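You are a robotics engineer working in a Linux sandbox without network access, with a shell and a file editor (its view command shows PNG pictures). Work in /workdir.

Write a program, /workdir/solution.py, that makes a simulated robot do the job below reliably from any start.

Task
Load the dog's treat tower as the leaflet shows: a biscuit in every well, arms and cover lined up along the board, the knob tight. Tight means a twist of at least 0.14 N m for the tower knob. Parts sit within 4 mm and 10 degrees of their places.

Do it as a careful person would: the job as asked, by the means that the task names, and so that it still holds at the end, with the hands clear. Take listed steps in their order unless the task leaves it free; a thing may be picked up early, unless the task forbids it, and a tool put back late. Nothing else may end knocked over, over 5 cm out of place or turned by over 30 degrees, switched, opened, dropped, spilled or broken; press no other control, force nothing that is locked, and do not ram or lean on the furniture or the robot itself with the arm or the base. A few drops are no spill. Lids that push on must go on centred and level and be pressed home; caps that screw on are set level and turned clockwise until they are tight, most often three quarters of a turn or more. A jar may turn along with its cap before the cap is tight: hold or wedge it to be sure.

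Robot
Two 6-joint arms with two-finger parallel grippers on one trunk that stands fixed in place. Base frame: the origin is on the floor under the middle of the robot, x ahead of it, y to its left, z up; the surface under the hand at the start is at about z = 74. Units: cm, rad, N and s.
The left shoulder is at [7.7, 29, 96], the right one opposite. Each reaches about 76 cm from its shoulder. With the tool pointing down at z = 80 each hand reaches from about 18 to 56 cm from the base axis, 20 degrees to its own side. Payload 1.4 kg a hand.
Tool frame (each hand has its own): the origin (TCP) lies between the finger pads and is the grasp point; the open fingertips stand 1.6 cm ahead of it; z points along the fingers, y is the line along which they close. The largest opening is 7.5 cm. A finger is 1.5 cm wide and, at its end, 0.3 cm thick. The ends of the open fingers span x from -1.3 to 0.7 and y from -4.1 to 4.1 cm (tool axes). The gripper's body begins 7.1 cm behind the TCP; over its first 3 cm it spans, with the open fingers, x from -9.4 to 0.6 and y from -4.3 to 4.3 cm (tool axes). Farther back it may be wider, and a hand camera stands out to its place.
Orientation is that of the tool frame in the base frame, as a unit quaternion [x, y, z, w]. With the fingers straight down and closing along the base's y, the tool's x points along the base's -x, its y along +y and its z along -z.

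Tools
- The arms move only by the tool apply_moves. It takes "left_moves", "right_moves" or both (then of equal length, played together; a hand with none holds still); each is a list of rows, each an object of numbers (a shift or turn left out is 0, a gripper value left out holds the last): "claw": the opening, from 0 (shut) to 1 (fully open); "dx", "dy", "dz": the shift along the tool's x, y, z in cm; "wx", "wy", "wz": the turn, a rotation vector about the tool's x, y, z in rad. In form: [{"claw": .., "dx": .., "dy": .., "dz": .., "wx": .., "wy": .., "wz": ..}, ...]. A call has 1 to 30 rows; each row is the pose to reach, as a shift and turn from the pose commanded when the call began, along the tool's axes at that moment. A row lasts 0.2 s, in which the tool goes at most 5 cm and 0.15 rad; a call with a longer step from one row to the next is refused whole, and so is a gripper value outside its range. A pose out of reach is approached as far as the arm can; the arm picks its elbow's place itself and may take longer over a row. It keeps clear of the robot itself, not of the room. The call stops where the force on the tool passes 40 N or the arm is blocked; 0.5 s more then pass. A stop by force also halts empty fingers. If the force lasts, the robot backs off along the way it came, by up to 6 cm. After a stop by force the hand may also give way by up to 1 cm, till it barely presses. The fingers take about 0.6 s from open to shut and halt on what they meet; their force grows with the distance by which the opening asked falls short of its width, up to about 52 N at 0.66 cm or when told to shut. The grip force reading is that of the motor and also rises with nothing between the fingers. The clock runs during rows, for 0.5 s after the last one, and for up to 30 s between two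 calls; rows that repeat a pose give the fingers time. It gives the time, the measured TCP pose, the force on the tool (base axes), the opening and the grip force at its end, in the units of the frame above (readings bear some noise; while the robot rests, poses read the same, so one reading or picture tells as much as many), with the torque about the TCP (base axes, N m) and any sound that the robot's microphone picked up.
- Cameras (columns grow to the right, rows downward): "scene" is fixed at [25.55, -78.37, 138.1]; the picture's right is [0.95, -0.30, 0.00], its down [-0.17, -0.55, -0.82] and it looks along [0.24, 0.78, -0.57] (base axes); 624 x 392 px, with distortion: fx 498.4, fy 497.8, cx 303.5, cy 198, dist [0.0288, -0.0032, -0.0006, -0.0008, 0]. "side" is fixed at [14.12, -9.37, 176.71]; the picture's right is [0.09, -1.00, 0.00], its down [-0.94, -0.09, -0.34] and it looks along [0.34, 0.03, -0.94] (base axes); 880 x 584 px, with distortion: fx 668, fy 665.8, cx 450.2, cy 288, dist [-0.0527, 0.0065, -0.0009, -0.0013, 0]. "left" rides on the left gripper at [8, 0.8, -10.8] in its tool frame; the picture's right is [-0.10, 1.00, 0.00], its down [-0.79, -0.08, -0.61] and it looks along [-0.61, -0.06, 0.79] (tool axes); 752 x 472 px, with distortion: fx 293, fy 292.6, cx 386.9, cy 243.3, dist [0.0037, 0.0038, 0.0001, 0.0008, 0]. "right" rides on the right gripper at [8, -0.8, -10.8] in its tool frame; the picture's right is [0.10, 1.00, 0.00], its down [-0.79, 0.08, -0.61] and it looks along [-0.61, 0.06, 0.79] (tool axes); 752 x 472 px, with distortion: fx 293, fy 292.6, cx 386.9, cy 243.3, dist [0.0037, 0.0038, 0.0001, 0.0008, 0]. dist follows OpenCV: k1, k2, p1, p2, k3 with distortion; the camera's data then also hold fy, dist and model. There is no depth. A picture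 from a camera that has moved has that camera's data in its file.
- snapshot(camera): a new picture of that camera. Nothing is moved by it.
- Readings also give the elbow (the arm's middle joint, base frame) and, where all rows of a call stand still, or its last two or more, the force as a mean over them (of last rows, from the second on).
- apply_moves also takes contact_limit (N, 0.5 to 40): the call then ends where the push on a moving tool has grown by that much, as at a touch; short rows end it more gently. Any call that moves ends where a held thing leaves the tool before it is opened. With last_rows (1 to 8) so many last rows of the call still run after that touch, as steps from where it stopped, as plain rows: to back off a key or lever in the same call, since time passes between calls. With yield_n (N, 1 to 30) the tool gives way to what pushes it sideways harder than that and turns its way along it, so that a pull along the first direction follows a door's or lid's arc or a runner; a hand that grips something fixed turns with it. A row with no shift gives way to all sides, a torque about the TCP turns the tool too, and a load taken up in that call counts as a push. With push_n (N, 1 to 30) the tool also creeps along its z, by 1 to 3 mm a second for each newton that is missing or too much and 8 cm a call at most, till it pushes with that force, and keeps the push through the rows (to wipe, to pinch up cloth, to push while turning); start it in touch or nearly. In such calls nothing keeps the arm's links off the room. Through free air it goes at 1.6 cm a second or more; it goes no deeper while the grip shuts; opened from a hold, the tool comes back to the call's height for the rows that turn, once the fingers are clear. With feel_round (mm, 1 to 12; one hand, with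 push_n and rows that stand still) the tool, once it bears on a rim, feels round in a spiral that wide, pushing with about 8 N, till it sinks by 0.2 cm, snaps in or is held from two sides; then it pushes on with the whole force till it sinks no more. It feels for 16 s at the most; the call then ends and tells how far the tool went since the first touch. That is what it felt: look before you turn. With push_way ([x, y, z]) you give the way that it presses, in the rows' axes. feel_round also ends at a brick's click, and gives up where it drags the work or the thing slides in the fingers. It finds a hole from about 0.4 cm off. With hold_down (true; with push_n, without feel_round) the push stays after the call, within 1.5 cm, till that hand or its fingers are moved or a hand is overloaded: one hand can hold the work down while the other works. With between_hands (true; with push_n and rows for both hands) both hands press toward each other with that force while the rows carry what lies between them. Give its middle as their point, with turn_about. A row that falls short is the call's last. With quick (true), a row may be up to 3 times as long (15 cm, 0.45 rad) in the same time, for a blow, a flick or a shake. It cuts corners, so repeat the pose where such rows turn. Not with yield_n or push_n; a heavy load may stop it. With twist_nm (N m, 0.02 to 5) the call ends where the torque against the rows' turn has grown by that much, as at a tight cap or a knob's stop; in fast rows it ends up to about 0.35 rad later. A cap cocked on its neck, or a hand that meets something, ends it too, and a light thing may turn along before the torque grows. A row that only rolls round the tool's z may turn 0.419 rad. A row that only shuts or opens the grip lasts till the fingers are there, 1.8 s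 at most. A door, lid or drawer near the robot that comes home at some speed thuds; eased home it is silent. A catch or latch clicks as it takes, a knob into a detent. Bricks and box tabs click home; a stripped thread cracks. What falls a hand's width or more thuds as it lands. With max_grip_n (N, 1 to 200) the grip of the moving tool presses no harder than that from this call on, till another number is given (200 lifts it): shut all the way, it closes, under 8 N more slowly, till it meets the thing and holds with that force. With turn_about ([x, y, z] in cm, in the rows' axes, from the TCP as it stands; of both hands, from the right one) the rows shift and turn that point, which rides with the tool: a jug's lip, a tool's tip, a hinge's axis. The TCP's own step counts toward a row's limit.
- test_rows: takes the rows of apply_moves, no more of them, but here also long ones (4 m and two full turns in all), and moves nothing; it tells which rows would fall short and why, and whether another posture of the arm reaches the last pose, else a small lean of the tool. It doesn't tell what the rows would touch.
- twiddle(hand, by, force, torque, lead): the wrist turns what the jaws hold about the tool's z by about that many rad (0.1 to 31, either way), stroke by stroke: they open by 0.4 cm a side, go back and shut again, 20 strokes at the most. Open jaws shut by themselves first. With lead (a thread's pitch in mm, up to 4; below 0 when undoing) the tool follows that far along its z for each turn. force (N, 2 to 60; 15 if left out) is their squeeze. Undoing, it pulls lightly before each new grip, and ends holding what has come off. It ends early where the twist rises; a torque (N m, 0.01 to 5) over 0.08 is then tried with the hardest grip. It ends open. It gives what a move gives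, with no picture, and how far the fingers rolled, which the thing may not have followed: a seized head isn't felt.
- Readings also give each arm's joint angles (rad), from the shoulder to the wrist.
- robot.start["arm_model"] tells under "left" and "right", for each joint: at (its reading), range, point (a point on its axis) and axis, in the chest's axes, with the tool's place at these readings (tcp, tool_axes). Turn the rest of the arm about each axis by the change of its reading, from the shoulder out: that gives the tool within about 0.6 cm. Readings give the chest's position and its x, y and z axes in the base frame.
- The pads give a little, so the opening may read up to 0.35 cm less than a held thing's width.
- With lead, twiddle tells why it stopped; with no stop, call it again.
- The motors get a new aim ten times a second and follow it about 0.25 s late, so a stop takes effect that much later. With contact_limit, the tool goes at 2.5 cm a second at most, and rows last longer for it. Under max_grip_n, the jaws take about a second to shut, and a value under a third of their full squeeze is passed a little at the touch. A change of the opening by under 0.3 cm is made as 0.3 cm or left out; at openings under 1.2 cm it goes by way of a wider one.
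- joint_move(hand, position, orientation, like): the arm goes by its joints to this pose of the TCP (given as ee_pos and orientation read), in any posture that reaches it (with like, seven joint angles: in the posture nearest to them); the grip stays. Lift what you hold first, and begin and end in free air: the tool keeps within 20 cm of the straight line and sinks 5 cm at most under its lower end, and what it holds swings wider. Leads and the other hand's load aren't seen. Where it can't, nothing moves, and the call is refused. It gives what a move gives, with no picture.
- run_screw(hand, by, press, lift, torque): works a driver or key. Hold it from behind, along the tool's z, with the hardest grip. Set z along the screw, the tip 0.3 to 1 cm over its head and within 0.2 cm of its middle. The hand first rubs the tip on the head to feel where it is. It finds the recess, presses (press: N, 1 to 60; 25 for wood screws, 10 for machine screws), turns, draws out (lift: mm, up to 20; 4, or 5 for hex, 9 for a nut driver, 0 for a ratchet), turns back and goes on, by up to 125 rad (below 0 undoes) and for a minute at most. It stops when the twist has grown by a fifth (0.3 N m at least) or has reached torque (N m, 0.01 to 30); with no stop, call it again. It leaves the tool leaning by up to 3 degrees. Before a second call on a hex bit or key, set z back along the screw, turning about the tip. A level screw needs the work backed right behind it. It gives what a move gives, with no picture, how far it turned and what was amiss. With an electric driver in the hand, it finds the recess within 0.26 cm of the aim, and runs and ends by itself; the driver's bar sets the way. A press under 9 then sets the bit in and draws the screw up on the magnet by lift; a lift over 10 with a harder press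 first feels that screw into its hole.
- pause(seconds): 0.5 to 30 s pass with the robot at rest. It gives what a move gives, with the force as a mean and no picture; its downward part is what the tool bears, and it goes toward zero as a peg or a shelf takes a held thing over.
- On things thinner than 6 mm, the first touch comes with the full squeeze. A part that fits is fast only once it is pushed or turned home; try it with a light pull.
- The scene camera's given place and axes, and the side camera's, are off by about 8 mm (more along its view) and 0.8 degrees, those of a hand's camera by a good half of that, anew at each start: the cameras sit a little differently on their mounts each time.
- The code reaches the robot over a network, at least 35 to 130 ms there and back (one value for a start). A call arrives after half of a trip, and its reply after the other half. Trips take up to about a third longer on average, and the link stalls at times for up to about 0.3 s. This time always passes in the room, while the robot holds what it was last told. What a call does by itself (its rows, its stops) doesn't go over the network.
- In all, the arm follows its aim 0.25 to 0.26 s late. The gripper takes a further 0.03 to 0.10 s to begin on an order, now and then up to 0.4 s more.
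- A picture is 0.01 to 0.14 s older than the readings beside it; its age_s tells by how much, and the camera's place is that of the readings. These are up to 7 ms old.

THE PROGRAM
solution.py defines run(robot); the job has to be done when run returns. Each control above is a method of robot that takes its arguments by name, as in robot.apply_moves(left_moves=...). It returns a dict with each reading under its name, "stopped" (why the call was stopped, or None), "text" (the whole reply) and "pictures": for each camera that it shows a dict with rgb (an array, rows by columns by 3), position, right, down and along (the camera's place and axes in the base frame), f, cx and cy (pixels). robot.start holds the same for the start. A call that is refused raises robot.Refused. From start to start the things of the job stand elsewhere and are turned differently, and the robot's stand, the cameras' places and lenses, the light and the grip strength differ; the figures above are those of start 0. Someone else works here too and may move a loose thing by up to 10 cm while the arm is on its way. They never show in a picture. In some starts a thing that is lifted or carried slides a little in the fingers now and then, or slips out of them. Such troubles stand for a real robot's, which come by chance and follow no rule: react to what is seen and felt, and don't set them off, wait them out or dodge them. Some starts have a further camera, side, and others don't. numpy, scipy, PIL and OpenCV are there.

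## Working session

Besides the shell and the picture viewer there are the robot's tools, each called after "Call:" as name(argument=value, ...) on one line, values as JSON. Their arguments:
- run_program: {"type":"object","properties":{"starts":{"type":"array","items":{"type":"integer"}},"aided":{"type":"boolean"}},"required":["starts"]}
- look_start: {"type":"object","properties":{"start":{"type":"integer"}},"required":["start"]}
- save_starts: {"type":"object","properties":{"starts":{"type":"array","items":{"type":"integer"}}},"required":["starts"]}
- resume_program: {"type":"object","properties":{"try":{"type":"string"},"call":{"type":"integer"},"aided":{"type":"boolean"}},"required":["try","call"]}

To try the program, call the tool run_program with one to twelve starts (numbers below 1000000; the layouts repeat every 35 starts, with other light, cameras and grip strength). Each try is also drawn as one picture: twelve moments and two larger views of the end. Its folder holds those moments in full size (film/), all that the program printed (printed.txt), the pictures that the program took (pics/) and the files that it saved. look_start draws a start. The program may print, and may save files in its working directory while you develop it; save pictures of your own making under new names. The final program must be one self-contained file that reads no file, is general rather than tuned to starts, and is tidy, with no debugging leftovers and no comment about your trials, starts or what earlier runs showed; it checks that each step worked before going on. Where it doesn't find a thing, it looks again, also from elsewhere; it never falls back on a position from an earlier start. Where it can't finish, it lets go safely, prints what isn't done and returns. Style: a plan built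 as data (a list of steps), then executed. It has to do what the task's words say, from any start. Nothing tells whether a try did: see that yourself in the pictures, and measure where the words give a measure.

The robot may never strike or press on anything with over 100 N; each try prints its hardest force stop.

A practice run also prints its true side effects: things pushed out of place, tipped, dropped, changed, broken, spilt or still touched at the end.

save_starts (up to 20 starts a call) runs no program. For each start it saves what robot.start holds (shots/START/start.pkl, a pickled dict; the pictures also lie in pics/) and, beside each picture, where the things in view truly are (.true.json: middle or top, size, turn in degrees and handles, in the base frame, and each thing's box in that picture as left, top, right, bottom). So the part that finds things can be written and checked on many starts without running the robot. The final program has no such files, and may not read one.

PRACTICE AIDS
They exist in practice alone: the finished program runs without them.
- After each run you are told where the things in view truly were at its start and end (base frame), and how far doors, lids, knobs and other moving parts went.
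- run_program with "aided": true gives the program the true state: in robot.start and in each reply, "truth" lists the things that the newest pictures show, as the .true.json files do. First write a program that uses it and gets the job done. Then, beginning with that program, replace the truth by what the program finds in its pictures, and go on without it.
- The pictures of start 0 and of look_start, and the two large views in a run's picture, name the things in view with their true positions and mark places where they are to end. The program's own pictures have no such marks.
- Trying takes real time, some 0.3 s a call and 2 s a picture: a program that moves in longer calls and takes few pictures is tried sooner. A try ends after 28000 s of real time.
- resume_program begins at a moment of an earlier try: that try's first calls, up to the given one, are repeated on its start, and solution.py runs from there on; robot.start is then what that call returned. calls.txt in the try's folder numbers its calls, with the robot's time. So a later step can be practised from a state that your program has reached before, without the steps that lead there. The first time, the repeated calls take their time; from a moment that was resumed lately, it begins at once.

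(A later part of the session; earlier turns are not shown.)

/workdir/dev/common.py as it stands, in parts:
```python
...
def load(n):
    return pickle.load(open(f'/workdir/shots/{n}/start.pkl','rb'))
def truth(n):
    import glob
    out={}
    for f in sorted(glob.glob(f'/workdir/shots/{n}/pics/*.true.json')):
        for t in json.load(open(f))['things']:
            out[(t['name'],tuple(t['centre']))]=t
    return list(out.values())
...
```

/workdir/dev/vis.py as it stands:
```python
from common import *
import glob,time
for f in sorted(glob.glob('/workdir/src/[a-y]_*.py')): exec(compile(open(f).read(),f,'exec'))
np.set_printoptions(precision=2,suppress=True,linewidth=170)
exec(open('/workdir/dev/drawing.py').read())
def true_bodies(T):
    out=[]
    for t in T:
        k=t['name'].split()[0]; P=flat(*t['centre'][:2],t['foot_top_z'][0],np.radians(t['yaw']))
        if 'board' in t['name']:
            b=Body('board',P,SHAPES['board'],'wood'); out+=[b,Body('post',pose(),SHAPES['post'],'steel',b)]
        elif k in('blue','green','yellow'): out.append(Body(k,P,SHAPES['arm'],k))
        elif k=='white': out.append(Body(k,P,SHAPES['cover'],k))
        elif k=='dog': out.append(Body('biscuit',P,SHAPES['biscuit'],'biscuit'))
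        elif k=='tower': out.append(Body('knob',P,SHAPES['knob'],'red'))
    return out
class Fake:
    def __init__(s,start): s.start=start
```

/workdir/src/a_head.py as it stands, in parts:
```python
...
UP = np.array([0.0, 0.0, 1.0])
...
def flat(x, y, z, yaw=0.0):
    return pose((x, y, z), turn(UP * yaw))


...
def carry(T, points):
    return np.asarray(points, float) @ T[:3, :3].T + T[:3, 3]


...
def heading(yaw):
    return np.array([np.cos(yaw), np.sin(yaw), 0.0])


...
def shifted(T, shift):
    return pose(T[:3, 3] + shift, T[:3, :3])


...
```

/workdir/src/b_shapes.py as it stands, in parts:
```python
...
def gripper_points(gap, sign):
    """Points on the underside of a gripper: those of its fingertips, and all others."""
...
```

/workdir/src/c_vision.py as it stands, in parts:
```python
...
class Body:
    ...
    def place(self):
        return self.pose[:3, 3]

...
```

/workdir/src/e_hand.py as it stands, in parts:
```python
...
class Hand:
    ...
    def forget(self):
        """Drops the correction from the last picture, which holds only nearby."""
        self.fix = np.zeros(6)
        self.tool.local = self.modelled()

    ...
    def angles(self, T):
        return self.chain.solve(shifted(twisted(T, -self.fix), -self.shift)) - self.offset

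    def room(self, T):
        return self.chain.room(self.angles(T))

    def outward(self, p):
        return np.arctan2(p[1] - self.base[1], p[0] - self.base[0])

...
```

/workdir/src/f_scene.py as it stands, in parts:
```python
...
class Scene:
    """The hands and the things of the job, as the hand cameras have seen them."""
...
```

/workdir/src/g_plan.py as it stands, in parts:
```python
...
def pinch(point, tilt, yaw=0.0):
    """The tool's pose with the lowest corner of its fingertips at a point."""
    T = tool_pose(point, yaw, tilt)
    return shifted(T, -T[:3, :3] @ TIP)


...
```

Call:
run_program(starts=[9,10,13,24,26,3,7,14,28,29,30,32], aided=true)

```text
start 9: the program ran to its end; ended at 1465 s after 849 calls; force stops 0; side effects: none; picture: runs/058_start9/film.png
truly, at the start (base frame, cm): treat tower board middle [50.9, -4.9, 80.4], turned -95.0 degrees; blue swivel arm middle [39.7, -29.1, 75.2], turned 173.0 degrees; dog biscuit middle [40.0, 24.3, 74.7], turned 89.0 degrees; dog biscuit middle [36.9, -2.6, 74.7], turned -67.0 degrees; yellow swivel arm middle [47.4, 32.0, 75.2], turned 174.0 degrees; dog biscuit middle [34.7, 6.5, 74.7], turned 105.0 degrees; dog biscuit middle [57.1, -27.8, 74.7], turned 146.0 degrees; green swivel arm middle [53.0, -40.2, 75.2], turned -176.0 degrees; dog biscuit middle [64.7, -31.1, 74.7], turned 62.0 degrees; dog biscuit middle [36.4, -17.2, 74.7], turned -125.0 degrees; white swivel cover middle [54.9, 16.7, 74.7], turned -7.0 degrees; tower knob middle [30.7, -10.4, 75.2], turned 78.0 degrees; scrap tray middle [48.0, -57.2, 75.1], turned -90.0 degrees
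truly, at the end (base frame, cm): treat tower board middle [50.9, -4.8, 80.4], turned -95.0 degrees; blue swivel arm middle [50.9, -4.8, 78.4], turned -94.0 degrees; dog biscuit middle [51.3, 2.0, 78.5], turned -2.0 degrees; dog biscuit middle [50.4, -11.5, 80.9], turned 28.0 degrees; yellow swivel arm middle [50.8, -4.8, 80.8], turned 86.0 degrees; dog biscuit middle [51.1, 1.9, 83.4], turned 144.0 degrees; green swivel arm middle [50.8, -4.8, 83.2], turned -94.0 degrees; dog biscuit middle [51.2, 2.0, 80.9], turned 49.0 degrees; dog biscuit middle [50.5, -11.9, 78.5], turned -39.0 degrees; white swivel cover middle [50.8, -4.8, 85.1], turned -95.0 degrees; tower knob middle [50.9, -4.8, 87.1], turned 87.0 degrees; scrap tray middle [48.0, -57.2, 75.1], turned -90.0 degrees; thumb nut middle [48.5, -75.0, 86.0], turned -90.0 degrees
first biscuit into the yellow arm: the biscuit isn't where it was
The treat tower is loaded.

start 10: the program ran to its end; ended at 568 s after 314 calls; force stops 0; side effects: none; picture: runs/058_start10/film.png
truly, at the start (base frame, cm): treat tower board middle [60.0, 1.4, 80.4], turned 91.0 degrees; blue swivel arm middle [62.4, -17.5, 75.2], turned 0.0 degrees; dog biscuit middle [44.5, -9.0, 74.7], turned 3.0 degrees; dog biscuit middle [36.3, -12.7, 74.7], turned 98.0 degrees; yellow swivel arm middle [60.0, 30.5, 75.2], turned 0.0 degrees; dog biscuit middle [54.5, 37.6, 74.7], turned -88.0 degrees; dog biscuit middle [39.6, -18.6, 74.7], turned 13.0 degrees; green swivel arm middle [68.1, -32.6, 75.2], turned 166.0 degrees; dog biscuit middle [42.7, 1.5, 74.7], turned 125.0 degrees; dog biscuit middle [40.7, 15.8, 74.7], turned -16.0 degrees; white swivel cover middle [59.1, 22.7, 74.7], turned 0.0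 degrees; tower knob middle [41.5, -24.5, 75.2], turned 88.0 degrees
truly, at the end (base frame, cm): treat tower board middle [60.0, 1.4, 80.4], turned 91.0 degrees; blue swivel arm middle [60.1, 1.3, 78.4], turned 89.0 degrees; dog biscuit middle [59.9, -5.5, 78.5], turned 3.0 degrees; dog biscuit middle [36.3, -12.7, 74.7], turned 98.0 degrees; yellow swivel arm middle [60.1, 1.3, 80.8], turned -89.0 degrees; dog biscuit middle [60.1, 8.2, 78.5], turned -158.0 degrees; dog biscuit middle [39.6, -18.6, 74.7], turned 13.0 degrees; green swivel arm middle [68.1, -32.6, 75.2], turned 166.0 degrees; dog biscuit middle [42.7, 1.5, 74.7], turned 125.0 degrees; dog biscuit middle [40.7, 15.6, 74.7], turned -15.0 degrees; white swivel cover middle [59.1, 22.7, 74.7], turned 0.0 degrees; tower knob middle [41.5, -24.5, 75.2], turned 88.0 degrees; scrap tray middle [53.0, -52.2, 75.1], turned -90.0 degrees; thumb nut middle [53.5, -70.0, 86.0], turned -90.0 degrees; stove fan head middle [51.7, -70.0, 83.0], turned -90.0 degrees
blue arm onto the post: the blue arm has been moved
first biscuit into the yellow arm: the fingers missed the biscuit
first biscuit into the yellow arm: the fingers missed the biscuit
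first biscuit into the yellow arm: the fingers missed the biscuit
first biscuit into the yellow arm: the fingers missed the biscuit
first biscuit into the yellow arm: the fingers missed the biscuit
first biscuit into the yellow arm: the fingers missed the biscuit
Not done: first biscuit into the yellow arm, second biscuit into the yellow arm, green arm onto the post, green arm in line, first biscuit into the green arm, second biscuit into the green arm, cover onto the post, arms and cover in line, knob onto the stud, knob tight

start 13: the program ran to its end; ended at 1585 s after 905 calls; force stops 0; side effects: none; picture: runs/058_start13/film.png
truly, at the start (base frame, cm): treat tower board middle [56.0, -1.4, 80.4], turned -80.0 degrees; blue swivel arm middle [55.0, -21.5, 75.2], turned 0.0 degrees; dog biscuit middle [66.5, 31.1, 74.7], turned 71.0 degrees; dog biscuit middle [38.0, 11.5, 74.7], turned -118.0 degrees; yellow swivel arm middle [37.0, 30.3, 75.2], turned 98.0 degrees; dog biscuit middle [35.4, -19.3, 74.7], turned -142.0 degrees; dog biscuit middle [37.4, -6.0, 74.7], turned 80.0 degrees; green swivel arm middle [54.9, -35.8, 75.2], turned 178.0 degrees; dog biscuit middle [37.6, -12.7, 74.7], turned 90.0 degrees; dog biscuit middle [31.4, 15.2, 74.7], turned -173.0 degrees; white swivel cover middle [56.6, 21.7, 74.7], turned 8.0 degrees; tower knob middle [40.4, -27.3, 75.2], turned 106.0 degrees
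truly, at the end (base frame, cm): treat tower board middle [56.0, -1.5, 80.4], turned -80.0 degrees; blue swivel arm middle [56.1, -1.5, 78.4], turned 100.0 degrees; dog biscuit middle [54.9, 5.3, 78.5], turned 2.0 degrees; dog biscuit middle [55.2, 5.4, 83.4], turned -180.0 degrees; yellow swivel arm middle [56.0, -1.5, 80.8], turned 100.0 degrees; dog biscuit middle [57.2, -8.4, 78.5], turned -134.0 degrees; dog biscuit middle [57.4, -8.2, 80.9], turned 70.0 degrees; green swivel arm middle [56.0, -1.5, 83.2], turned -81.0 degrees; dog biscuit middle [57.1, -8.3, 83.4], turned 68.0 degrees; dog biscuit middle [54.9, 5.5, 80.9], turned 72.0 degrees; white swivel cover middle [56.0, -1.5, 85.1], turned -80.0 degrees; tower knob middle [56.0, -1.5, 87.1], turned 99.0 degrees; scrap tray middle [48.0, -52.2, 75.1], turned -90.0 degrees; thumb nut middle [48.5, -70.0, 86.0], turned -90.0 degrees; stove fan head middle [46.7, -70.0, 83.0], turned -90.0 degrees; new module middle [48.5, -70.0, 80.5], turned -90.0 degrees
The treat tower is loaded.

start 24: the program ran to its end; ended at 493 s after 275 calls; force stops 0; side effects: none; picture: runs/058_start24/film.png
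truly, at the start (base frame, cm): treat tower board middle [61.9, 5.7, 80.4], turned 92.0 degrees; blue swivel arm middle [64.6, -19.7, 75.2], turned 5.0 degrees; dog biscuit middle [31.3, -3.4, 74.7], turned 67.0 degrees; dog biscuit middle [35.1, 32.0, 74.7], turned 10.0 degrees; yellow swivel arm middle [57.7, 43.2, 75.2], turned -63.0 degrees; dog biscuit middle [37.0, -9.0, 74.7], turned 128.0 degrees; dog biscuit middle [37.6, 4.6, 74.7], turned 46.0 degrees; green swivel arm middle [47.2, -29.9, 75.2], turned -174.0 degrees; dog biscuit middle [38.2, -20.2, 74.7], turned -75.0 degrees; dog biscuit middle [27.6, 11.5, 74.7], turned -23.0 degrees; white swivel cover middle [59.5, 27.2, 74.7], turned -3.0 degrees; tower knob middle [47.0, -15.6, 75.2], turned -87.0 degrees
truly, at the end (base frame, cm): treat tower board middle [61.9, 5.7, 80.4], turned 92.0 degrees; blue swivel arm middle [61.9, 5.6, 78.4], turned 93.0 degrees; dog biscuit middle [31.3, -3.4, 74.7], turned 67.0 degrees; dog biscuit middle [61.5, 12.4, 78.5], turned -37.0 degrees; yellow swivel arm middle [57.7, 43.2, 75.2], turned -63.0 degrees; dog biscuit middle [37.0, -9.0, 74.7], turned 128.0 degrees; dog biscuit middle [37.6, 4.6, 74.7], turned 46.0 degrees; green swivel arm middle [47.2, -29.9, 75.2], turned -174.0 degrees; dog biscuit middle [38.2, -20.2, 74.7], turned -75.0 degrees; dog biscuit middle [27.6, 11.5, 74.7], turned -23.0 degrees; white swivel cover middle [59.5, 27.2, 74.7], turned -3.0 degrees; tower knob middle [47.0, -15.6, 75.2], turned -87.0 degrees; scrap tray middle [48.0, -47.2, 75.1], turned -90.0 degrees; thumb nut middle [48.5, -65.0, 86.0], turned -90.0 degrees; stove fan head middle [46.7, -65.0, 83.0], turned -90.0 degrees; new module middle [48.5, -65.0,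 80.5], turned -90.0 degrees
second biscuit into the blue arm: the fingers don't get around the biscuit
second biscuit into the blue arm: the fingers don't get around the biscuit
second biscuit into the blue arm: the fingers don't get around the biscuit
second biscuit into the blue arm: the fingers don't get around the biscuit
second biscuit into the blue arm: the fingers don't get around the biscuit
second biscuit into the blue arm: the fingers don't get around the biscuit
Not done: second biscuit into the blue arm, yellow arm onto the post, yellow arm in line, first biscuit into the yellow arm, second biscuit into the yellow arm, green arm onto the post, green arm in line, first biscuit into the green arm, second biscuit into the green arm, cover onto the post, arms and cover in line, knob onto the stud, knob tight

start 26: the program ran to its end; ended at 1471 s after 876 calls; force stops 0; side effects: none; picture: runs/058_start26/film.png
truly, at the start (base frame, cm): treat tower board middle [59.0, -1.6, 80.4], turned 77.0 degrees; blue swivel arm middle [53.2, -22.0, 75.2], turned 2.0 degrees; dog biscuit middle [57.5, 39.3, 74.7], turned 110.0 degrees; dog biscuit middle [39.6, 8.9, 74.7], turned -5.0 degrees; yellow swivel arm middle [49.6, 29.4, 75.2], turned -6.0 degrees; dog biscuit middle [30.1, 2.7, 74.7], turned 47.0 degrees; dog biscuit middle [34.0, -17.3, 74.7], turned 121.0 degrees; green swivel arm middle [60.0, -32.6, 75.2], turned -169.0 degrees; dog biscuit middle [36.5, 18.5, 74.7], turned 0.0 degrees; dog biscuit middle [29.5, -12.1, 74.7], turned 177.0 degrees; white swivel cover middle [58.4, 20.0, 74.7], turned 176.0 degrees; tower knob middle [42.9, -2.9, 75.2], turned -90.0 degrees
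truly, at the end (base frame, cm): treat tower board middle [59.0, -1.6, 80.4], turned 77.0 degrees; blue swivel arm middle [59.0, -1.6, 78.4], turned 76.0 degrees; dog biscuit middle [60.7, 5.0, 78.5], turned 56.0 degrees; dog biscuit middle [57.5, -8.1, 80.9], turned -28.0 degrees; yellow swivel arm middle [59.0, -1.6, 80.8], turned -102.0 degrees; dog biscuit middle [60.4, 5.1, 80.9], turned 116.0 degrees; dog biscuit middle [60.4, 5.2, 83.4], turned -175.0 degrees; green swivel arm middle [59.0, -1.6, 83.2], turned -102.0 degrees; dog biscuit middle [57.4, -8.3, 83.4], turned 80.0 degrees; white swivel cover middle [59.0, -1.6, 85.1], turned 78.0 degrees; tower knob middle [59.0, -1.6, 87.1], turned -122.0 degrees; scrap tray middle [48.0, -52.2, 75.1], turned -90.0 degrees; thumb nut middle [48.5, -70.0, 86.0], turned -90.0 degrees; stove fan head middle [46.7, -70.0, 83.0], turned -90.0 degrees; new module middle [48.5, -70.0, 80.5], turned -90.0 degrees
The treat tower is loaded.

start 3: the program ran to its end; ended at 586 s after 330 calls; force stops 0; side effects: none; picture: runs/058_start3/film.png
truly, at the start (base frame, cm): treat tower board middle [58.5, -4.3, 80.4], turned -100.0 degrees; blue swivel arm middle [58.3, -25.0, 75.2], turned 2.0 degrees; dog biscuit middle [76.2, 22.8, 74.7], turned -18.0 degrees; dog biscuit middle [41.1, 5.9, 74.7], turned 98.0 degrees; yellow swivel arm middle [36.4, 19.2, 75.2], turned 115.0 degrees; dog biscuit middle [42.7, -26.5, 74.7], turned -14.0 degrees; dog biscuit middle [38.5, -2.4, 74.7], turned -179.0 degrees; green swivel arm middle [63.8, -40.3, 75.2], turned 13.0 degrees; dog biscuit middle [26.2, -19.0, 74.7], turned -179.0 degrees; dog biscuit middle [38.7, -11.6, 74.7], turned -149.0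 degrees; white swivel cover middle [59.8, 17.9, 74.7], turned 2.0 degrees; tower knob middle [41.4, -19.9, 75.2], turned -97.0 degrees
truly, at the end (base frame, cm): treat tower board middle [58.5, -4.3, 80.4], turned -100.0 degrees; blue swivel arm middle [58.5, -4.3, 78.4], turned 79.0 degrees; dog biscuit middle [76.2, 22.8, 74.7], turned -18.0 degrees; dog biscuit middle [60.0, 2.3, 81.0], turned 77.0 degrees; yellow swivel arm middle [58.5, -4.3, 80.8], turned 78.0 degrees; dog biscuit middle [57.1, -11.1, 81.0], turned -101.0 degrees; green swivel arm middle [58.5, -4.3, 83.2], turned 78.0 degrees; dog biscuit middle [59.9, 2.3, 78.5], turned -86.0 degrees; dog biscuit middle [59.7, 2.3, 83.4], turned -119.0 degrees; white swivel cover middle [59.8, 17.9, 74.7], turned 2.0 degrees; tower knob middle [41.4, -19.9, 75.2], turned -97.0 degrees; scrap tray middle [48.0, -57.2, 75.1], turned -90.0 degrees
second biscuit into the green arm: no hand can bring the biscuit to its place
second biscuit into the green arm: no hand can bring the biscuit to its place
second biscuit into the green arm: no hand can bring the biscuit to its place
second biscuit into the green arm: no hand can bring the biscuit to its place
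second biscuit into the green arm: no hand can bring the biscuit to its place
second biscuit into the green arm: no hand can bring the biscuit to its place
Not done: second biscuit into the green arm, cover onto the post, arms and cover in line, knob onto the stud, knob tight

start 7: the program ran to its end; ended at 1588 s after 957 calls; force stops 0; side effects: none; picture: runs/058_start7/film.png
truly, at the start (base frame, cm): treat tower board middle [63.4, 0.8, 80.4], turned -81.0 degrees; blue swivel arm middle [33.2, -23.4, 75.2], turned -77.0 degrees; dog biscuit middle [43.8, 26.6, 74.7], turned 46.0 degrees; dog biscuit middle [35.9, -8.1, 74.7], turned -55.0 degrees; yellow swivel arm middle [65.3, 40.7, 75.2], turned -50.0 degrees; dog biscuit middle [46.8, -6.2, 74.7], turned -110.0 degrees; dog biscuit middle [44.5, -24.5, 74.7], turned -170.0 degrees; green swivel arm middle [62.9, -28.3, 75.2], turned -170.0 degrees; dog biscuit middle [57.3, -18.7, 74.7], turned 85.0 degrees; dog biscuit middle [44.5, 6.2, 74.7], turned 104.0 degrees; white swivel cover middle [61.1, 22.5, 74.7], turned 169.0 degrees; tower knob middle [47.5, -18.2, 75.2], turned -151.0 degrees; scrap tray middle [53.0, -52.2, 75.1], turned -90.0 degrees; thumb nut middle [53.5, -70.0, 86.0], turned -90.0 degrees; stove fan head middle [51.7, -70.0, 83.0], turned -90.0 degrees; new module middle [53.5, -70.0, 80.5], turned -90.0 degrees
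truly, at the end (base frame, cm): treat tower board middle [62.5, 1.0, 80.4], turned -84.0 degrees; blue swivel arm middle [62.5, 1.0, 78.4], turned -84.0 degrees; dog biscuit middle [63.1, -5.8, 83.4], turned -39.0 degrees; yellow swivel arm middle [62.6, 1.0, 80.8], turned -84.0 degrees; dog biscuit middle [62.2, 7.5, 83.4], turned -132.0 degrees; dog biscuit middle [63.1, -5.9, 80.9], turned -163.0 degrees; green swivel arm middle [62.6, 1.0, 83.2], turned -84.0 degrees; dog biscuit middle [63.0, -5.8, 78.5], turned 90.0 degrees; dog biscuit middle [61.7, 7.9, 80.9], turned 61.0 degrees; white swivel cover middle [62.6, 1.0, 85.1], turned 96.0 degrees; tower knob middle [62.5, 1.0, 87.1], turned -105.0 degrees; scrap tray middle [53.0, -52.2, 75.1], turned -90.0 degrees; thumb nut middle [53.5, -70.0, 86.0], turned -90.0 degrees; stove fan head middle [51.7, -70.0, 83.0], turned -90.0 degrees; new module middle [53.5, -70.0, 80.5], turned -90.0 degrees
knob tight: the parts had turned with the knob
The treat tower is loaded.

start 14: the program ran to its end; ended at 1405 s after 857 calls; force stops 0; side effects: none; picture: runs/058_start14/film.png
truly, at the start (base frame, cm): treat tower board middle [57.6, -6.9, 80.4], turned -95.0 degrees; blue swivel arm middle [53.5, -27.1, 75.2], turned -5.0 degrees; dog biscuit middle [41.6, -18.1, 74.7], turned 157.0 degrees; dog biscuit middle [30.6, 4.6, 74.7], turned -106.0 degrees; yellow swivel arm middle [39.0, 17.8, 75.2], turned 18.0 degrees; dog biscuit middle [57.2, 17.9, 74.7], turned -43.0 degrees; dog biscuit middle [39.8, -9.6, 74.7], turned 1.0 degrees; green swivel arm middle [60.1, -38.2, 75.2], turned 2.0 degrees; dog biscuit middle [29.7, -12.2, 74.7], turned -168.0 degrees; dog biscuit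 middle [35.0, -20.4, 74.7], turned -46.0 degrees; white swivel cover middle [59.0, 37.3, 74.7], turned 149.0 degrees; tower knob middle [39.2, 5.2, 75.2], turned 169.0 degrees
truly, at the end (base frame, cm): treat tower board middle [57.6, -6.9, 80.4], turned -95.0 degrees; blue swivel arm middle [57.6, -6.9, 78.4], turned 86.0 degrees; dog biscuit middle [57.1, -13.9, 78.5], turned -117.0 degrees; dog biscuit middle [56.9, -13.7, 83.4], turned 157.0 degrees; yellow swivel arm middle [57.6, -6.9, 80.8], turned 84.0 degrees; dog biscuit middle [58.0, -0.1, 78.5], turned -117.0 degrees; dog biscuit middle [58.3, 0.0, 83.4], turned -25.0 degrees; green swivel arm middle [57.6, -6.9, 83.2], turned 83.0 degrees; dog biscuit middle [56.8, -13.7, 80.9], turned -161.0 degrees; dog biscuit middle [58.7, -0.2, 80.9], turned 13.0 degrees; white swivel cover middle [57.6, -6.9, 85.1], turned 84.0 degrees; tower knob middle [57.6, -6.9, 87.1], turned 148.0 degrees; scrap tray middle [48.0, -57.2, 75.1], turned -90.0 degrees
The treat tower is loaded.

start 28: the program ran to its end; ended at 1332 s after 789 calls; force stops 0; side effects: none; picture: runs/058_start28/film.png
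truly, at the start (base frame, cm): treat tower board middle [60.7, 1.3, 80.4], turned -85.0 degrees; blue swivel arm middle [62.7, -21.6, 75.2], turned 13.0 degrees; dog biscuit middle [42.6, 12.0, 74.7], turned -96.0 degrees; dog biscuit middle [50.9, 35.7, 74.7], turned -139.0 degrees; yellow swivel arm middle [68.7, 30.8, 75.2], turned -4.0 degrees; dog biscuit middle [54.5, 29.4, 74.7], turned -87.0 degrees; dog biscuit middle [43.3, -28.9, 74.7], turned 141.0 degrees; green swivel arm middle [62.2, -32.7, 75.2], turned -173.0 degrees; dog biscuit middle [36.0, 12.9, 74.7], turned -172.0 degrees; dog biscuit middle [39.1, -4.9, 74.7], turned 14.0 degrees; white swivel cover middle [57.8, 21.4, 74.7], turned -1.0 degrees; tower knob middle [42.1, 2.6, 75.2], turned 6.0 degrees
truly, at the end (base frame, cm): treat tower board middle [60.6, 1.3, 80.4], turned -86.0 degrees; blue swivel arm middle [60.6, 1.3, 78.4], turned 94.0 degrees; dog biscuit middle [60.7, -5.4, 83.4], turned -93.0 degrees; dog biscuit middle [60.1, 8.1, 80.9], turned 167.0 degrees; yellow swivel arm middle [60.6, 1.3, 80.8], turned -85.0 degrees; dog biscuit middle [60.1, 8.1, 78.5], turned -144.0 degrees; dog biscuit middle [61.0, -5.6, 78.5], turned 146.0 degrees; green swivel arm middle [60.6, 1.3, 83.2], turned -87.0 degrees; dog biscuit middle [61.2, -5.4, 80.9], turned -167.0 degrees; dog biscuit middle [60.1, 8.1, 83.4], turned -22.0 degrees; white swivel cover middle [60.6, 1.3, 85.1], turned -85.0 degrees; tower knob middle [60.6, 1.3, 87.1], turned -19.0 degrees; scrap tray middle [53.0, -52.2, 75.1], turned -90.0 degrees; thumb nut middle [53.5, -70.0, 86.0], turned -90.0 degrees; stove fan head middle [51.7, -70.0, 83.0], turned -90.0 degrees
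blue arm onto the post: the blue arm has been moved
The treat tower is loaded.

start 29: the program ran to its end; ended at 1427 s after 858 calls; force stops 0; side effects: none; picture: runs/058_start29/film.png
truly, at the start (base frame, cm): treat tower board middle [51.2, -8.6, 80.4], turned -94.0 degrees; blue swivel arm middle [60.4, -29.0, 75.2], turned -176.0 degrees; dog biscuit middle [36.9, 1.5, 74.7], turned -128.0 degrees; dog biscuit middle [31.6, -11.5, 74.7], turned 103.0 degrees; yellow swivel arm middle [57.9, 29.6, 75.2], turned -152.0 degrees; dog biscuit middle [37.5, -9.1, 74.7], turned 44.0 degrees; dog biscuit middle [36.1, -39.9, 74.7], turned 153.0 degrees; green swivel arm middle [63.8, -43.8, 75.2], turned -20.0 degrees; dog biscuit middle [43.1, -26.8, 74.7], turned 117.0 degrees; dog biscuit middle [30.6, -27.4, 74.7], turned 60.0 degrees; white swivel cover middle [54.2, 11.5, 74.7], turned 3.0 degrees; tower knob middle [43.0, -33.2, 75.2], turned 173.0 degrees; scrap tray middle [48.0, -62.2, 75.1], turned -90.0 degrees; thumb nut middle [48.5, -80.0, 86.0], turned -90.0 degrees; stove fan head middle [46.7, -80.0, 83.0], turned -90.0 degrees; new module middle [48.5, -80.0, 80.5], turned -90.0 degrees
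truly, at the end (base frame, cm): treat tower board middle [51.1, -8.5, 80.4], turned -95.0 degrees; blue swivel arm middle [51.1, -8.5, 78.4], turned -95.0 degrees; dog biscuit middle [51.7, -1.8, 78.5], turned 156.0 degrees; dog biscuit middle [50.5, -15.2, 80.9], turned 34.0 degrees; yellow swivel arm middle [51.1, -8.5, 80.8], turned 85.0 degrees; dog biscuit middle [50.5, -15.3, 78.5], turned 129.0 degrees; dog biscuit middle [50.4, -15.3, 83.4], turned -122.0 degrees; green swivel arm middle [51.1, -8.5, 83.2], turned 85.0 degrees; dog biscuit middle [51.6, -1.8, 83.4], turned -156.0 degrees; dog biscuit middle [51.5, -1.7, 80.9], turned -34.0 degrees; white swivel cover middle [51.0, -8.5, 85.1], turned -97.0 degrees; tower knob middle [51.1, -8.5, 87.1], turned -114.0 degrees; scrap tray middle [48.0, -62.2, 75.1], turned -90.0 degrees
The treat tower is loaded.

start 30: the program ran to its end; ended at 1503 s after 886 calls; force stops 0; side effects: none; picture: runs/058_start30/film.png
truly, at the start (base frame, cm): treat tower board middle [58.0, -1.3, 80.4], turned 101.0 degrees; blue swivel arm middle [60.0, -22.3, 75.2], turned 3.0 degrees; dog biscuit middle [33.3, 0.0, 74.7], turned -30.0 degrees; dog biscuit middle [42.6, 14.8, 74.7], turned -75.0 degrees; yellow swivel arm middle [57.0, 34.2, 75.2], turned 167.0 degrees; dog biscuit middle [31.5, 20.0, 74.7], turned 28.0 degrees; dog biscuit middle [39.8, -2.3, 74.7], turned 133.0 degrees; green swivel arm middle [64.6, -34.8, 75.2], turned -27.0 degrees; dog biscuit middle [41.6, 6.4, 74.7], turned 9.0 degrees; dog biscuit middle [34.8, -14.5, 74.7], turned 130.0 degrees; white swivel cover middle [58.2, 19.6, 74.7], turned 6.0 degrees; tower knob middle [43.3, -21.0, 75.2], turned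 64.0 degrees
truly, at the end (base frame, cm): treat tower board middle [58.0, -1.4, 80.4], turned 101.0 degrees; blue swivel arm middle [58.0, -1.4, 78.4], turned 100.0 degrees; dog biscuit middle [56.7, 5.4, 83.4], turned 35.0 degrees; dog biscuit middle [56.7, 5.3, 78.5], turned -153.0 degrees; yellow swivel arm middle [57.9, -1.3, 80.8], turned 102.0 degrees; dog biscuit middle [59.1, -8.2, 78.5], turned -7.0 degrees; dog biscuit middle [56.6, 5.4, 80.9], turned 64.0 degrees; green swivel arm middle [57.9, -1.4, 83.2], turned 101.0 degrees; dog biscuit middle [59.2, -7.9, 83.4], turned 2.0 degrees; white swivel cover middle [57.9, -1.4, 85.1], turned -77.0 degrees; tower knob middle [58.0, -1.4, 87.1], turned 78.0 degrees; scrap tray middle [53.0, -52.2, 75.1], turned -90.0 degrees; thumb nut middle [53.5, -70.0, 86.0], turned -90.0 degrees; stove fan head middle [51.7, -70.0, 83.0], turned -90.0 degrees
The treat tower is loaded.

start 32: the program ran to its end; ended at 1512 s after 913 calls; force stops 0; side effects: none; picture: runs/058_start32/film.png
truly, at the start (base frame, cm): treat tower board middle [55.9, -16.0, 80.4], turned -90.0 degrees; blue swivel arm middle [61.1, -38.5, 75.2], turned -8.0 degrees; dog biscuit middle [47.8, 11.8, 74.7], turned 45.0 degrees; dog biscuit middle [30.5, -29.9, 74.7], turned 142.0 degrees; yellow swivel arm middle [48.9, 24.0, 75.2], turned 168.0 degrees; dog biscuit middle [32.9, -20.3, 74.7], turned 5.0 degrees; dog biscuit middle [44.7, -40.2, 74.7], turned -146.0 degrees; green swivel arm middle [47.7, -52.0, 75.2], turned 27.0 degrees; dog biscuit middle [38.6, -7.3, 74.7], turned -122.0 degrees; dog biscuit middle [39.0, -35.2, 74.7], turned -71.0 degrees; white swivel cover middle [57.7, 4.7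, 74.7], turned 2.0 degrees; tower knob middle [38.7, -18.2, 75.2], turned 2.0 degrees; scrap tray middle [48.0, -67.2, 75.1], turned -90.0 degrees
truly, at the end (base frame, cm): treat tower board middle [55.6, -15.8, 80.4], turned -91.0 degrees; blue swivel arm middle [55.6, -15.9, 78.4], turned 86.0 degrees; dog biscuit middle [55.1, -22.8, 78.5], turned 27.0 degrees; dog biscuit middle [55.7, -9.0, 80.9], turned 50.0 degrees; yellow swivel arm middle [55.6, -15.8, 80.8], turned 87.0 degrees; dog biscuit middle [55.9, -9.2, 78.5], turned 38.0 degrees; dog biscuit middle [55.5, -22.7, 83.4], turned 151.0 degrees; green swivel arm middle [55.7, -15.8, 83.2], turned 87.0 degrees; dog biscuit middle [55.2, -22.6, 80.9], turned -148.0 degrees; dog biscuit middle [55.8, -9.0, 83.4], turned -102.0 degrees; white swivel cover middle [55.6, -15.8, 85.1], turned 87.0 degrees; tower knob middle [55.6, -15.8, 87.1], turned -50.0 degrees; scrap tray middle [48.0, -67.2, 75.1], turned -90.0 degrees
cover onto the post: the fingers don't get around the cover
The treat tower is loaded.
```

```bash
cd /workdir; grep -n -B12 -A3 TROUBLE runs/058_start10/log.txt | sed -n 18,70p | cut -c1-200; grep offsets runs/058*/log.txt
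```

```text
63- 149   282  look 35 l d[-0.1  0.2 -0.2  0.5  0.1 -0.1] board 0.81/97 yello 0.76/99 yaw 40.4/40 0.1s
64- 154   296  look 36 l d[-0.  -0.   0.1 -0.   0.1  0. ] board 0.84/83 blue  0.90/54 yaw -1.8/-2 yello 0.80/128 yaw 0.2/0 0.1s
65- 154   296 STEP fill yellow arm 1
66- 154   296  take biscuit right tilt 40 [40.9  15.81 74.  ]
67- 160   313  look 37 r d[-0.1 -0.4 -0.8 -1.3 -0.9 -0.1] biscu 0.95/29 0.1s
68- 162   316  look 38 r d[ 0.1 -0.1 -0.  -0.2  0.1  0.1] biscu 0.88/27 0.1s
69: 171   326 TROUBLE the fingers missed the biscuit
70- 171   326   gap 5.03 0.0
71- 183   348  locate biscuit 5 from [40.73 15.9  74.  ] to [40.88 15.81 74.  ] None 0.90
72- 183   348  take biscuit right tilt 40 [40.88 15.81 74.  ]
73- 188   360  look 39 r d[-0.  -0.5 -0.8 -1.3 -0.8 -0.1] biscu 0.95/29 0.1s
74- 190   362  look 40 r d[ 0.  -0.  -0.  -0.   0.1  0.1] biscu 0.93/27 0.1s
75: 202   376 TROUBLE the fingers missed the biscuit
76- 202   376   gap 5.03 0.1
77- 214   398  locate biscuit 5 from [40.74 15.9  74.  ] to [40.88 15.8  74.  ] None 0.90
78- 214   398  take biscuit right tilt 40 [40.88 15.8  74.  ]
79- 219   411  look 41 r d[-0.2 -0.4 -0.7 -1.3 -0.9  0. ] biscu 0.97/29 0.1s
80- 221   413  look 42 r d[ 0.1 -0.1 -0.1 -0.2  0.3  0.2] biscu 0.89/28 0.1s
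81: 228   420 TROUBLE the fingers missed the biscuit
82- 228   420   gap 5.03 0.1
83- 240   443  locate biscuit 5 from [40.73 15.91 74.  ] to [40.88 15.84 74.  ] None 0.87
84- 240   443  take biscuit right tilt 40 [40.88 15.84 74.  ]
85- 245   455  look 43 r d[-0.2 -0.4 -0.8 -1.2 -0.8 -0.1] biscu 0.94/29 0.1s
86- 247   457  look 44 r d[ 0.2 -0.  -0.1 -0.2  0.1  0.2] biscu 0.92/28 0.1s
87: 257   468 TROUBLE the fingers missed the biscuit
88- 257   468   gap 5.03 0.1
89- 269   491  locate biscuit 5 from [40.66 15.91 74.  ] to [40.89 15.58 74.  ] None 0.89
90- 269   491  take biscuit right tilt 40 [40.89 15.58 74.  ]
91- 274   502  look 45 r d[-0.1 -0.4 -0.7 -1.3 -0.9 -0.1] biscu 0.95/29 0.1s
92- 276   505  look 46 r d[ 0.1 -0.  -0.1 -0.1  0.2  0.2] biscu 0.91/28 0.1s
93: 285   515 TROUBLE the fingers missed the biscuit
94- 285   515   gap 5.03 0.1
95- 297   537  locate biscuit 5 from [40.65 15.69 74.  ] to [40.88 15.59 74.  ] None 0.91
96- 297   537  take biscuit right tilt 40 [40.88 15.59 74.  ]
97- 302   549  look 47 r d[-0.1 -0.5 -0.7 -1.3 -0.9 -0.1] biscu 0.96/29 0.1s
98- 304   552  look 48 r d[ 0.1 -0.  -0.1 -0.2  0.2  0.2] biscu 0.90/27 0.1s
99: 312   560 TROUBLE the fingers missed the biscuit
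100- 312   560   gap 5.03 0.0
101- 312   560 STEP withdraw
102- 314   568 END cpu 52
runs/058_start10/log.txt:  25    36  offsets [-0.3 -0.   0.1  1.6 -1.  -1.4  0.1  0.3 -0. ] [-0.2 -0.1  0.1  2.6  0.3 -2.2 -0.1 -0.3 -0. ] known 12
runs/058_start13/log.txt:  25    36  offsets [ 0.  -0.   0.  -6.3  0.4  1.4 -0.1 -0.5 -0.3] [-0.  -0.1 -0.   1.3 -1.  -3.9  0.1  0.5 -0.1] known 12
runs/058_start14/log.txt:  25    35  offsets [-0.1 -0.2  0.1 -2.3  0.2  0.9 -0.1  0.1 -0.2] [-0.2 -0.1  0.   1.1 -1.7 -1.6  0.1 -0.1 -0.1] known 12
runs/058_start24/log.txt:  25    36  offsets [-0.1 -0.1  0.1 -4.5  2.  -0.7 -0.1  0.9 -0.1] [-0.3  0.   0.1  4.8 -1.5 -1.2  0.1 -0.9  1.2] known 12
runs/058_start26/log.txt:  25    34  offsets [-0.2 -0.1  0.  -0.5 -1.1  0.3 -0.   0.  -0. ] [-0.2 -0.1 -0.   1.4 -0.5  1.3  0.  -0.   0.1] known 12
runs/058_start28/log.txt:  25    36  offsets [-0.4 -0.1 -0.  -3.4 -0.2  2.  -0.   0.5 -0.2] [-0.5 -0.1  0.   1.8 -3.1 -2.8  0.  -0.5  0.1] known 12
runs/058_start29/log.txt:  25    34  offsets [-0.1 -0.2  0.  -4.5 -0.4  1.8 -0.2  0.  -0.3] [-0.3 -0.   0.   1.5 -1.9 -0.8  0.2 -0.  -0.1] known 12
runs/058_start3/log.txt:  25    35  offsets [ 0.2 -0.   0.  -3.8  1.3 -3.4 -0.2 -0.2 -0.2] [ 0.  -0.  -0.   2.9  0.9 -1.6  0.2  0.2 -0. ] known 12
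runs/058_start30/log.txt:  25    34  offsets [-0.2 -0.1  0.   0.8 -0.5 -0.6  0.1  0.2 -0.1] [-0.1 -0.1  0.1  2.  -0.1  1.5 -0.1 -0.2 -0. ] known 12
runs/058_start32/log.txt:  25    34  offsets [-0.  -0.2  0.1  3.4  0.5 -0.6 -0.  -0.1 -0.1] [-0.1 -0.   0.  -1.3  0.1  4.2  0.   0.1 -0. ] known 12
runs/058_start7/log.txt:  25    34  offsets [-0.1 -0.1  0.1  0.5 -0.  -0.5 -0.2 -0.  -0.1] [-0.3 -0.   0.   0.3 -1.8  2.2  0.2  0.  -0.1] known 12
runs/058_start9/log.txt:  25    35  offsets [-0.5 -0.   0.1  3.6 -0.1  0.4  0.   0.1 -0.1] [-0.4 -0.1  0.  -3.5 -2.8 -0.5 -0.  -0.1 -0.1] known 12
```

```bash
cd /workdir && grep -n -B7 -A3 TROUBLE runs/058_start24/log.txt | head -40 | cut -c1-200; grep -n -B7 -A8 TROUBLE runs/058_start32/log.txt | head -40 | cut -c1-200;  grep -n -B7 -A12 TROUBLE runs/058_start9/log.txt | head -40 | cut -c1-200
```

```text
37- 129   227  look 22 l d[-0.1  0.1  0.1 -0.1  0.1  0. ] board 0.80/95 biscu 0.80/19 est[6.84 0.36 8.09] true[6.71 0.27 8.  ] yaw 42.1/53 tilt 0.3/0 0.1s
38- 135   235  look 23 l d[-0.1  0.  -0.   0.  -0.1  0.1] board 0.72/187 biscu 0.64/19 est[6.77 0.26 6.44] true[6.71 0.17 6.4 ] yaw 40.6/51 tilt 0.5/1 0.1s
39- 138   238  look 24 l d[ 0.2  0.  -0.2 -0.   0.3  0.1] board 0.75/94 biscu 0.89/15 est[6.73 0.22 4.59] true[6.71 0.17 4.5 ] yaw 41.8/51 tilt 0.0/0 0.1s
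40- 138   238 STEP fill blue arm -1
41- 138   238  take biscuit right tilt 40 [27.63 12.55 74.  ]
42- 145   256  look 25 r d[-0.  -0.6 -0.9 -0.8 -0.1 -0.2] biscu 0.95/28 0.2s
43- 147   258  look 26 r d[ 0.2 -0.3  0.1 -0.3 -0.3 -0.6] biscu 0.91/27 0.1s
44: 153   267 TROUBLE the fingers don't get around the biscuit
45- 153   267   gap 4.99 0.1
46- 165   289  locate biscuit 5 from [27.23 12.63 74.  ] to [27.59 12.53 74.  ] None 0.91
47- 165   289  take biscuit right tilt 40 [27.59 12.53 74.  ]
48- 169   300  look 27 r d[-0.1 -0.7 -0.8 -0.9  0.  -0.2] biscu 0.52/28 0.1s
49- 171   302  look 28 r d[ 0.2 -0.3 -0.1 -0.1 -0.3 -0.5] biscu 0.92/27 0.1s
50: 177   311 TROUBLE the fingers don't get around the biscuit
51- 177   311   gap 4.99 0.0
52- 189   332  locate biscuit 5 from [27.19 12.63 74.  ] to [27.58 12.55 74.  ] None 0.80
53- 189   332  take biscuit right tilt 40 [27.58 12.55 74.  ]
54- 193   343  locate biscuit 1 from [27.32 12.81 74.  ] to False None 0.51
55- 193   343  look 29 r d[-0.2 -0.6 -0.8 -0.9 -0.  -0.1] biscu 0.79/29 0.3s
56- 195   346  look 30 r d[ 0.1 -0.4  0.  -0.1 -0.3 -0.5] biscu 0.91/27 0.1s
57: 201   354 TROUBLE the fingers don't get around the biscuit
58- 201   354   gap 4.99 0.1
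59- 213   376  locate biscuit 5 from [27.22 12.83 74.  ] to [27.57 12.56 74.  ] None 0.89
60- 213   376  take biscuit right tilt 40 [27.57 12.56 74.  ]
61- 217   387  locate biscuit 1 from [27.28 12.88 74.  ] to False None 0.51
62- 217   387  look 31 r d[-0.2 -0.6 -0.8 -0.9 -0.  -0.2] biscu 0.95/28 0.2s
63- 219   390  look 32 r d[ 0.3 -0.3  0.  -0.2 -0.4 -0.6] biscu 0.89/27 0.1s
64: 225   398 TROUBLE the fingers don't get around the biscuit
65- 225   398   gap 4.99 0.0
66- 237   420  locate biscuit 5 from [27.2  12.72 74.  ] to [27.57 12.52 74.  ] None 0.87
67- 237   420  take biscuit right tilt 40 [27.57 12.52 74.  ]
68- 241   431  locate biscuit 1 from [27.28 12.77 74.  ] to False None 0.53
69- 241   431  look 33 r d[-0.2 -0.6 -0.8 -0.9 -0.1 -0.1] biscu 0.89/28 0.3s
70- 243   434  look 34 r d[ 0.1 -0.3  0.1 -0.1 -0.1 -0.4] biscu 0.89/27 0.1s
71: 249   442 TROUBLE the fingers don't get around the biscuit
72- 249   442   gap 4.99 0.0
73- 261   464  locate biscuit 5 from [27.24 12.81 74.  ] to [27.57 12.55 74.  ] None 0.79
74- 261   464  take biscuit right tilt 40 [27.57 12.55 74.  ]
75- 265   474  look 35 r d[-0.1 -0.6 -0.8 -0.8 -0.1 -0. ] biscu 0.84/28 0.1s
76- 267   477  look 36 r d[ 0.3 -0.4  0.  -0.3 -0.3 -0.6] biscu 0.89/27 0.1s
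117- 290   505  look 72 r d[-0.  -0.1  0.  -0.1 -0.1  0. ] board 0.89/27 biscu 0.86/20 est[-7.   -0.1  12.56] true[-7.  -0.3 12.5] yaw 30.4/65 tilt 0.8/2 0.1s
118- 293   508  look 73 r d[ 0.   0.1 -0.   0.  -0.  -0. ] board 0.85/31 biscu 0.90/20 est[-6.71  0.03 11.14] true[-6.8 -0.2 11. ] yaw 30.1/64 tilt 0.5/1 0.1s
119- 296   511  look 74 r d[ 0.  -0.1 -0.1  0.1  0.1 -0. ] board 0.97/22 biscu 0.87/15 est[-6.79 -0.07  9.45] true[-6.8 -0.2  9.4] yaw 30.5/64 tilt 0.0/0 0.1s
120- 296   511 STEP thread cover
121- 296   511  take cover right tilt 45 [57.74  4.94 74.  ]
122- 299   519  look 75 r d[-0.3  0.1 -0.3 -0.9 -0.  -0. ] cover 0.89/81 0.1s
123- 301   522  look 76 r d[ 0.  -0.1  0.   0.3 -0.2 -0. ] cover 0.76/102 0.1s
124: 307   530 TROUBLE the fingers don't get around the cover
125- 307   530   gap 6.02 0.0
126- 319   551  locate cover 5 from [57.77  5.   74.  ] to [57.81  4.91 74.  ] None 0.88
127- 319   551  take cover right tilt 45 [57.81  4.91 74.  ]
128- 321   560  look 77 r d[-0.2 -0.2 -0.3 -1.  -0.2 -0.1] cover 0.88/80 0.1s
129- 323   562  look 78 r d[-0.1  0.1  0.   0.4 -0.1 -0.1] cover 0.76/100 0.1s
130- 329   570   gap 3.92 47.1
131- 332   578  look 79 r d[ 0.1 -0.  -0.   0.2  0.6  0. ] board 0.90/7 cover 0.86/87 est[ 1.41  8.72 17.14] true[ 1.4  8.8 17.1] yaw -9.6/-10 tilt 0.4/0 0.1s
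132- 334   581  look 80 r d[-0.1  0.1 -0.1 -0.2  0.1 -0. ] board 0.92/26 cover 0.82/87 est[ 0.06  0.02 16.05] true[ 0.   0.1 16.1] yaw -9.9/-10 tilt 0.4/0 0.1s
53- 131   247 STEP line_up 3.0
54- 131   247  sweep push left [200. 180.  40.]
55- 134   253  look 31 l d[ 0.1  0.4 -0.   0.7  0.1  0. ] board 0.76/88 yello 0.78/110 yaw 20.3/21 0.2s
56- 138   262  look 32 l d[-0.1 -0.  -0.  -0.1  0.1  0.1] board 0.81/85 blue  0.63/54 yaw -0.6/-1 yello 0.74/121 yaw 1.5/2 0.1s
57- 138   262 STEP fill yellow arm 1
58- 138   262  take biscuit left tilt 40 [36.9  -3.38 74.  ]
59- 143   273  locate biscuit 1 from [36.9  -3.38 74.  ] to False None 0.00
60: 143   273 TROUBLE the biscuit isn't where it was
61- 143   273  look 33 l d[-0.   0.4 -0.2  1.1 -0.7  0. ] biscu 0.00/29 0.3s
62- 143   273   gap 5.04 0.0
63- 154   291  locate biscuit 5 from [36.9  -3.38 74.  ] to [31.   -0.04 74.  ] None 0.78
64- 154   291  take biscuit left tilt 40 [31.   -0.04 74.  ]
65- 159   304  look 34 l d[ 0.2  0.3 -0.1  0.3 -0.1  0. ] biscu 0.83/29 0.1s
66- 161   306  look 35 l d[ 0.2  0.2  0.  -0.  -0.2  0.2] biscu 0.78/27 0.1s
67- 165   312   gap 2.96 3.3
68- 168   321  look 36 l d[ 0.2  0.5 -0.3  1.1  0.   0.2] board 0.71/24 yello 0.79/129 yaw 1.3/2 biscu 0.74/19 est[-5.98 -0.14 12.44] true[-5.99 -0.32 12.4 ] yaw 71.7/-56 tilt 1.4/2 0.1s
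69- 171   325  look 37 l d[-0.1 -0.1 -0.   0.3 -0.5 -0. ] board 0.80/29 biscu 0.77/19 est[-6.9  -0.04 10.31] true[-6.9 -0.3 10.3] yaw 70.6/-57 tilt 0.7/1 0.1s
70- 177   332  look 38 l d[-0.1 -0.1 -0.  -0.1 -0.1 -0.1] board 0.83/34 biscu 0.71/19 est[-6.95 -0.1   8.91] true[-6.91 -0.2   8.9 ] yaw 70.0/-58 tilt 0.4/1 0.1s
71- 179   334  look 39 l d[-0.   0.  -0.   0.   0.1  0.1] board 0.85/35 biscu 0.73/19 est[-6.72 -0.03  8.83] true[-6.71 -0.19  8.8 ] yaw 70.8/-57 tilt 0.5/1 0.1s
72- 182   337  look 40 l d[ 0.  -0.  -0.1 -0.1  0.3  0. ] board 0.84/27 biscu 0.84/14 est[-6.73 -0.13  6.93] true[-6.71 -0.19  7.  ] yaw 71.0/-57 tilt 0.0/0 0.1s
```

```bash
cd /workdir/dev && cat > st.py <<'EOF'
from replay import *
import glob
def state(run,call=None):
    d='/workdir/runs/'+run; f=sorted(glob.glob(d+'/state_*.pkl'))[-1] if call is None else d+'/state_%04d.pkl'%call
    st=pickle.load(open(f,'rb'))[0]; S=Scene(Fake(pickle.load(open(d+'/start.pkl','rb'))))
    for h,dd in zip(S.hands,st['hands']):
        for k,v in dd.items(): setattr(h,k,v)
        h.camera.local=dd['mount']; h.forget()
    for t,(known,local,parent) in zip(S.things,st['things']):
        t.known,t.local=known,local
        t.parent=None if parent is None else S.things[parent] if parent>=0 else S.hands[parent+2].tool
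        if parent is not None and parent<0: S.hands[parent+2].held=t
    return S
EOF
cat > t68.py <<'EOF'
from st import *
S=state('058_start3'); h=S.hands[0]; b=max(S.biscuits,key=lambda b:b.place[0]); print(b.place,h.shift,np.degrees(h.offset)); c=h.chain
print(c.low,c.high,c.rest); print(c.points,c.tool)
for tilt in (45,48,51,54,57,60):
    g=pinch((-0.3,0,.35),np.radians(tilt)); T=flat(*b.place,h.outward(b.place))@g
    d=next(d for d in np.arange(0,10,.1) if h.room(shifted(T,-d*heading(h.outward(b.place))))>0)
    rest=carry(T,gripper_points(5.0,1)[1])
    print(tilt,h.angles(T),'short',d,'camera',rest[:,2].min()-74, h.room(shifted(T,4*UP)))
R=[]
for n in range(35):
    try: T=truth(n)
    except Exception as e: continue
    for t in T:
        if t['name'][:3] in('dog','tow'):
            x,y=t['centre'][:2]; R.append((round(min(np.hypot(x-h.base[0],y-s*h.base[1]) for s in(1,-1)),1),n,t['name'][:3],x,y))
print(sorted(R)[::-1][:12]); print(sorted(R,key=lambda r:r[3])[:12])
EOF
python t68.py
```

```text
[76.12 23.41 74.  ] [-1.73  0.07  0.06] [ 0.21 -0.04  0.02 -3.83  1.3  -3.36]
[-2.58 -1.54  0.03 -1.54  0.03 -2.06] [3.02 2.06 3.05 1.54 3.11 2.06] [0.57 0.33 1.49 1.32 1.58 0.57]
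[[  6.    30.01  91.9 ]
 [  7.68  28.92  95.99]
 [ 14.96  24.22 120.93]
 [ 36.14  10.53 120.64]
 [ 39.46   8.39 113.24]
 [ 36.16  10.57 109.71]] [[-1.    0.01  0.01 31.84]
 [ 0.01  1.    0.01 10.75]
 [-0.01  0.01 -1.   96.59]
 [ 0.    0.    0.    1.  ]]
45 [0.09 1.57 0.24 0.61 1.55 0.06] short 3.8000000000000003 camera 2.810882622995152 -0.050222231482753274
48 [0.09 1.59 0.24 0.55 1.55 0.06] short 2.7 camera 2.073530756864116 -0.050222231482753274
51 [0.09 1.6  0.24 0.48 1.55 0.06] short 1.7000000000000002 camera 1.3314548367914796 -0.050222231482753274
54 [0.09 1.62 0.24 0.41 1.55 0.06] short 0.7000000000000001 camera 0.5184314853116376 -0.050222231482753274
57 [0.09 1.52 0.48 0.21 1.55 0.06] short 0.0 camera -0.3472093691548963 0.08763047827201301
60 [0.09 1.45 0.68 0.04 1.55 0.06] short 0.0 camera -1.2109391971411583 0.18478749258626218
[(np.float64(70.6), 3, 'dog', 76.2, 22.8), (np.float64(64.9), 5, 'dog', 68.8, 13.7), (np.float64(64.9), 2, 'tow', 70.1, -40.1), (np.float64(60.5), 13, 'dog', 66.5, 31.1), (np.float64(58.7), 9, 'dog', 64.7, -31.1), (np.float64(53.9), 27, 'dog', 59.7, 34.5), (np.float64(52.6), 14, 'dog', 57.2, 17.9), (np.float64(52.5), 7, 'dog', 57.3, -18.7), (np.float64(52.3), 26, 'dog', 57.5, 39.3), (np.float64(51.9), 12, 'dog', 50.6, 3.4), (np.float64(51.5), 21, 'dog', 48.6, 1.0), (np.float64(51.1), 9, 'dog', 57.1, -27.8)]
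[(np.float64(26.9), 19, 'dog', 23.5, 9.6), (np.float64(28.1), 17, 'dog', 24.2, -8.6), (np.float64(23.2), 1, 'dog', 24.8, 16.5), (np.float64(27.1), 19, 'tow', 26.0, -11.7), (np.float64(23.0), 3, 'dog', 26.2, -19.0), (np.float64(30.9), 15, 'tow', 26.2, -6.6), (np.float64(28.4), 24, 'dog', 27.6, 11.5), (np.float64(31.7), 16, 'tow', 28.7, -7.9), (np.float64(35.6), 5, 'dog', 29.2, 3.0), (np.float64(29.5), 26, 'dog', 29.5, -12.1), (np.float64(29.6), 14, 'dog', 29.7, -12.2), (np.float64(29.2), 4, 'dog', 29.8, 13.1)]
```

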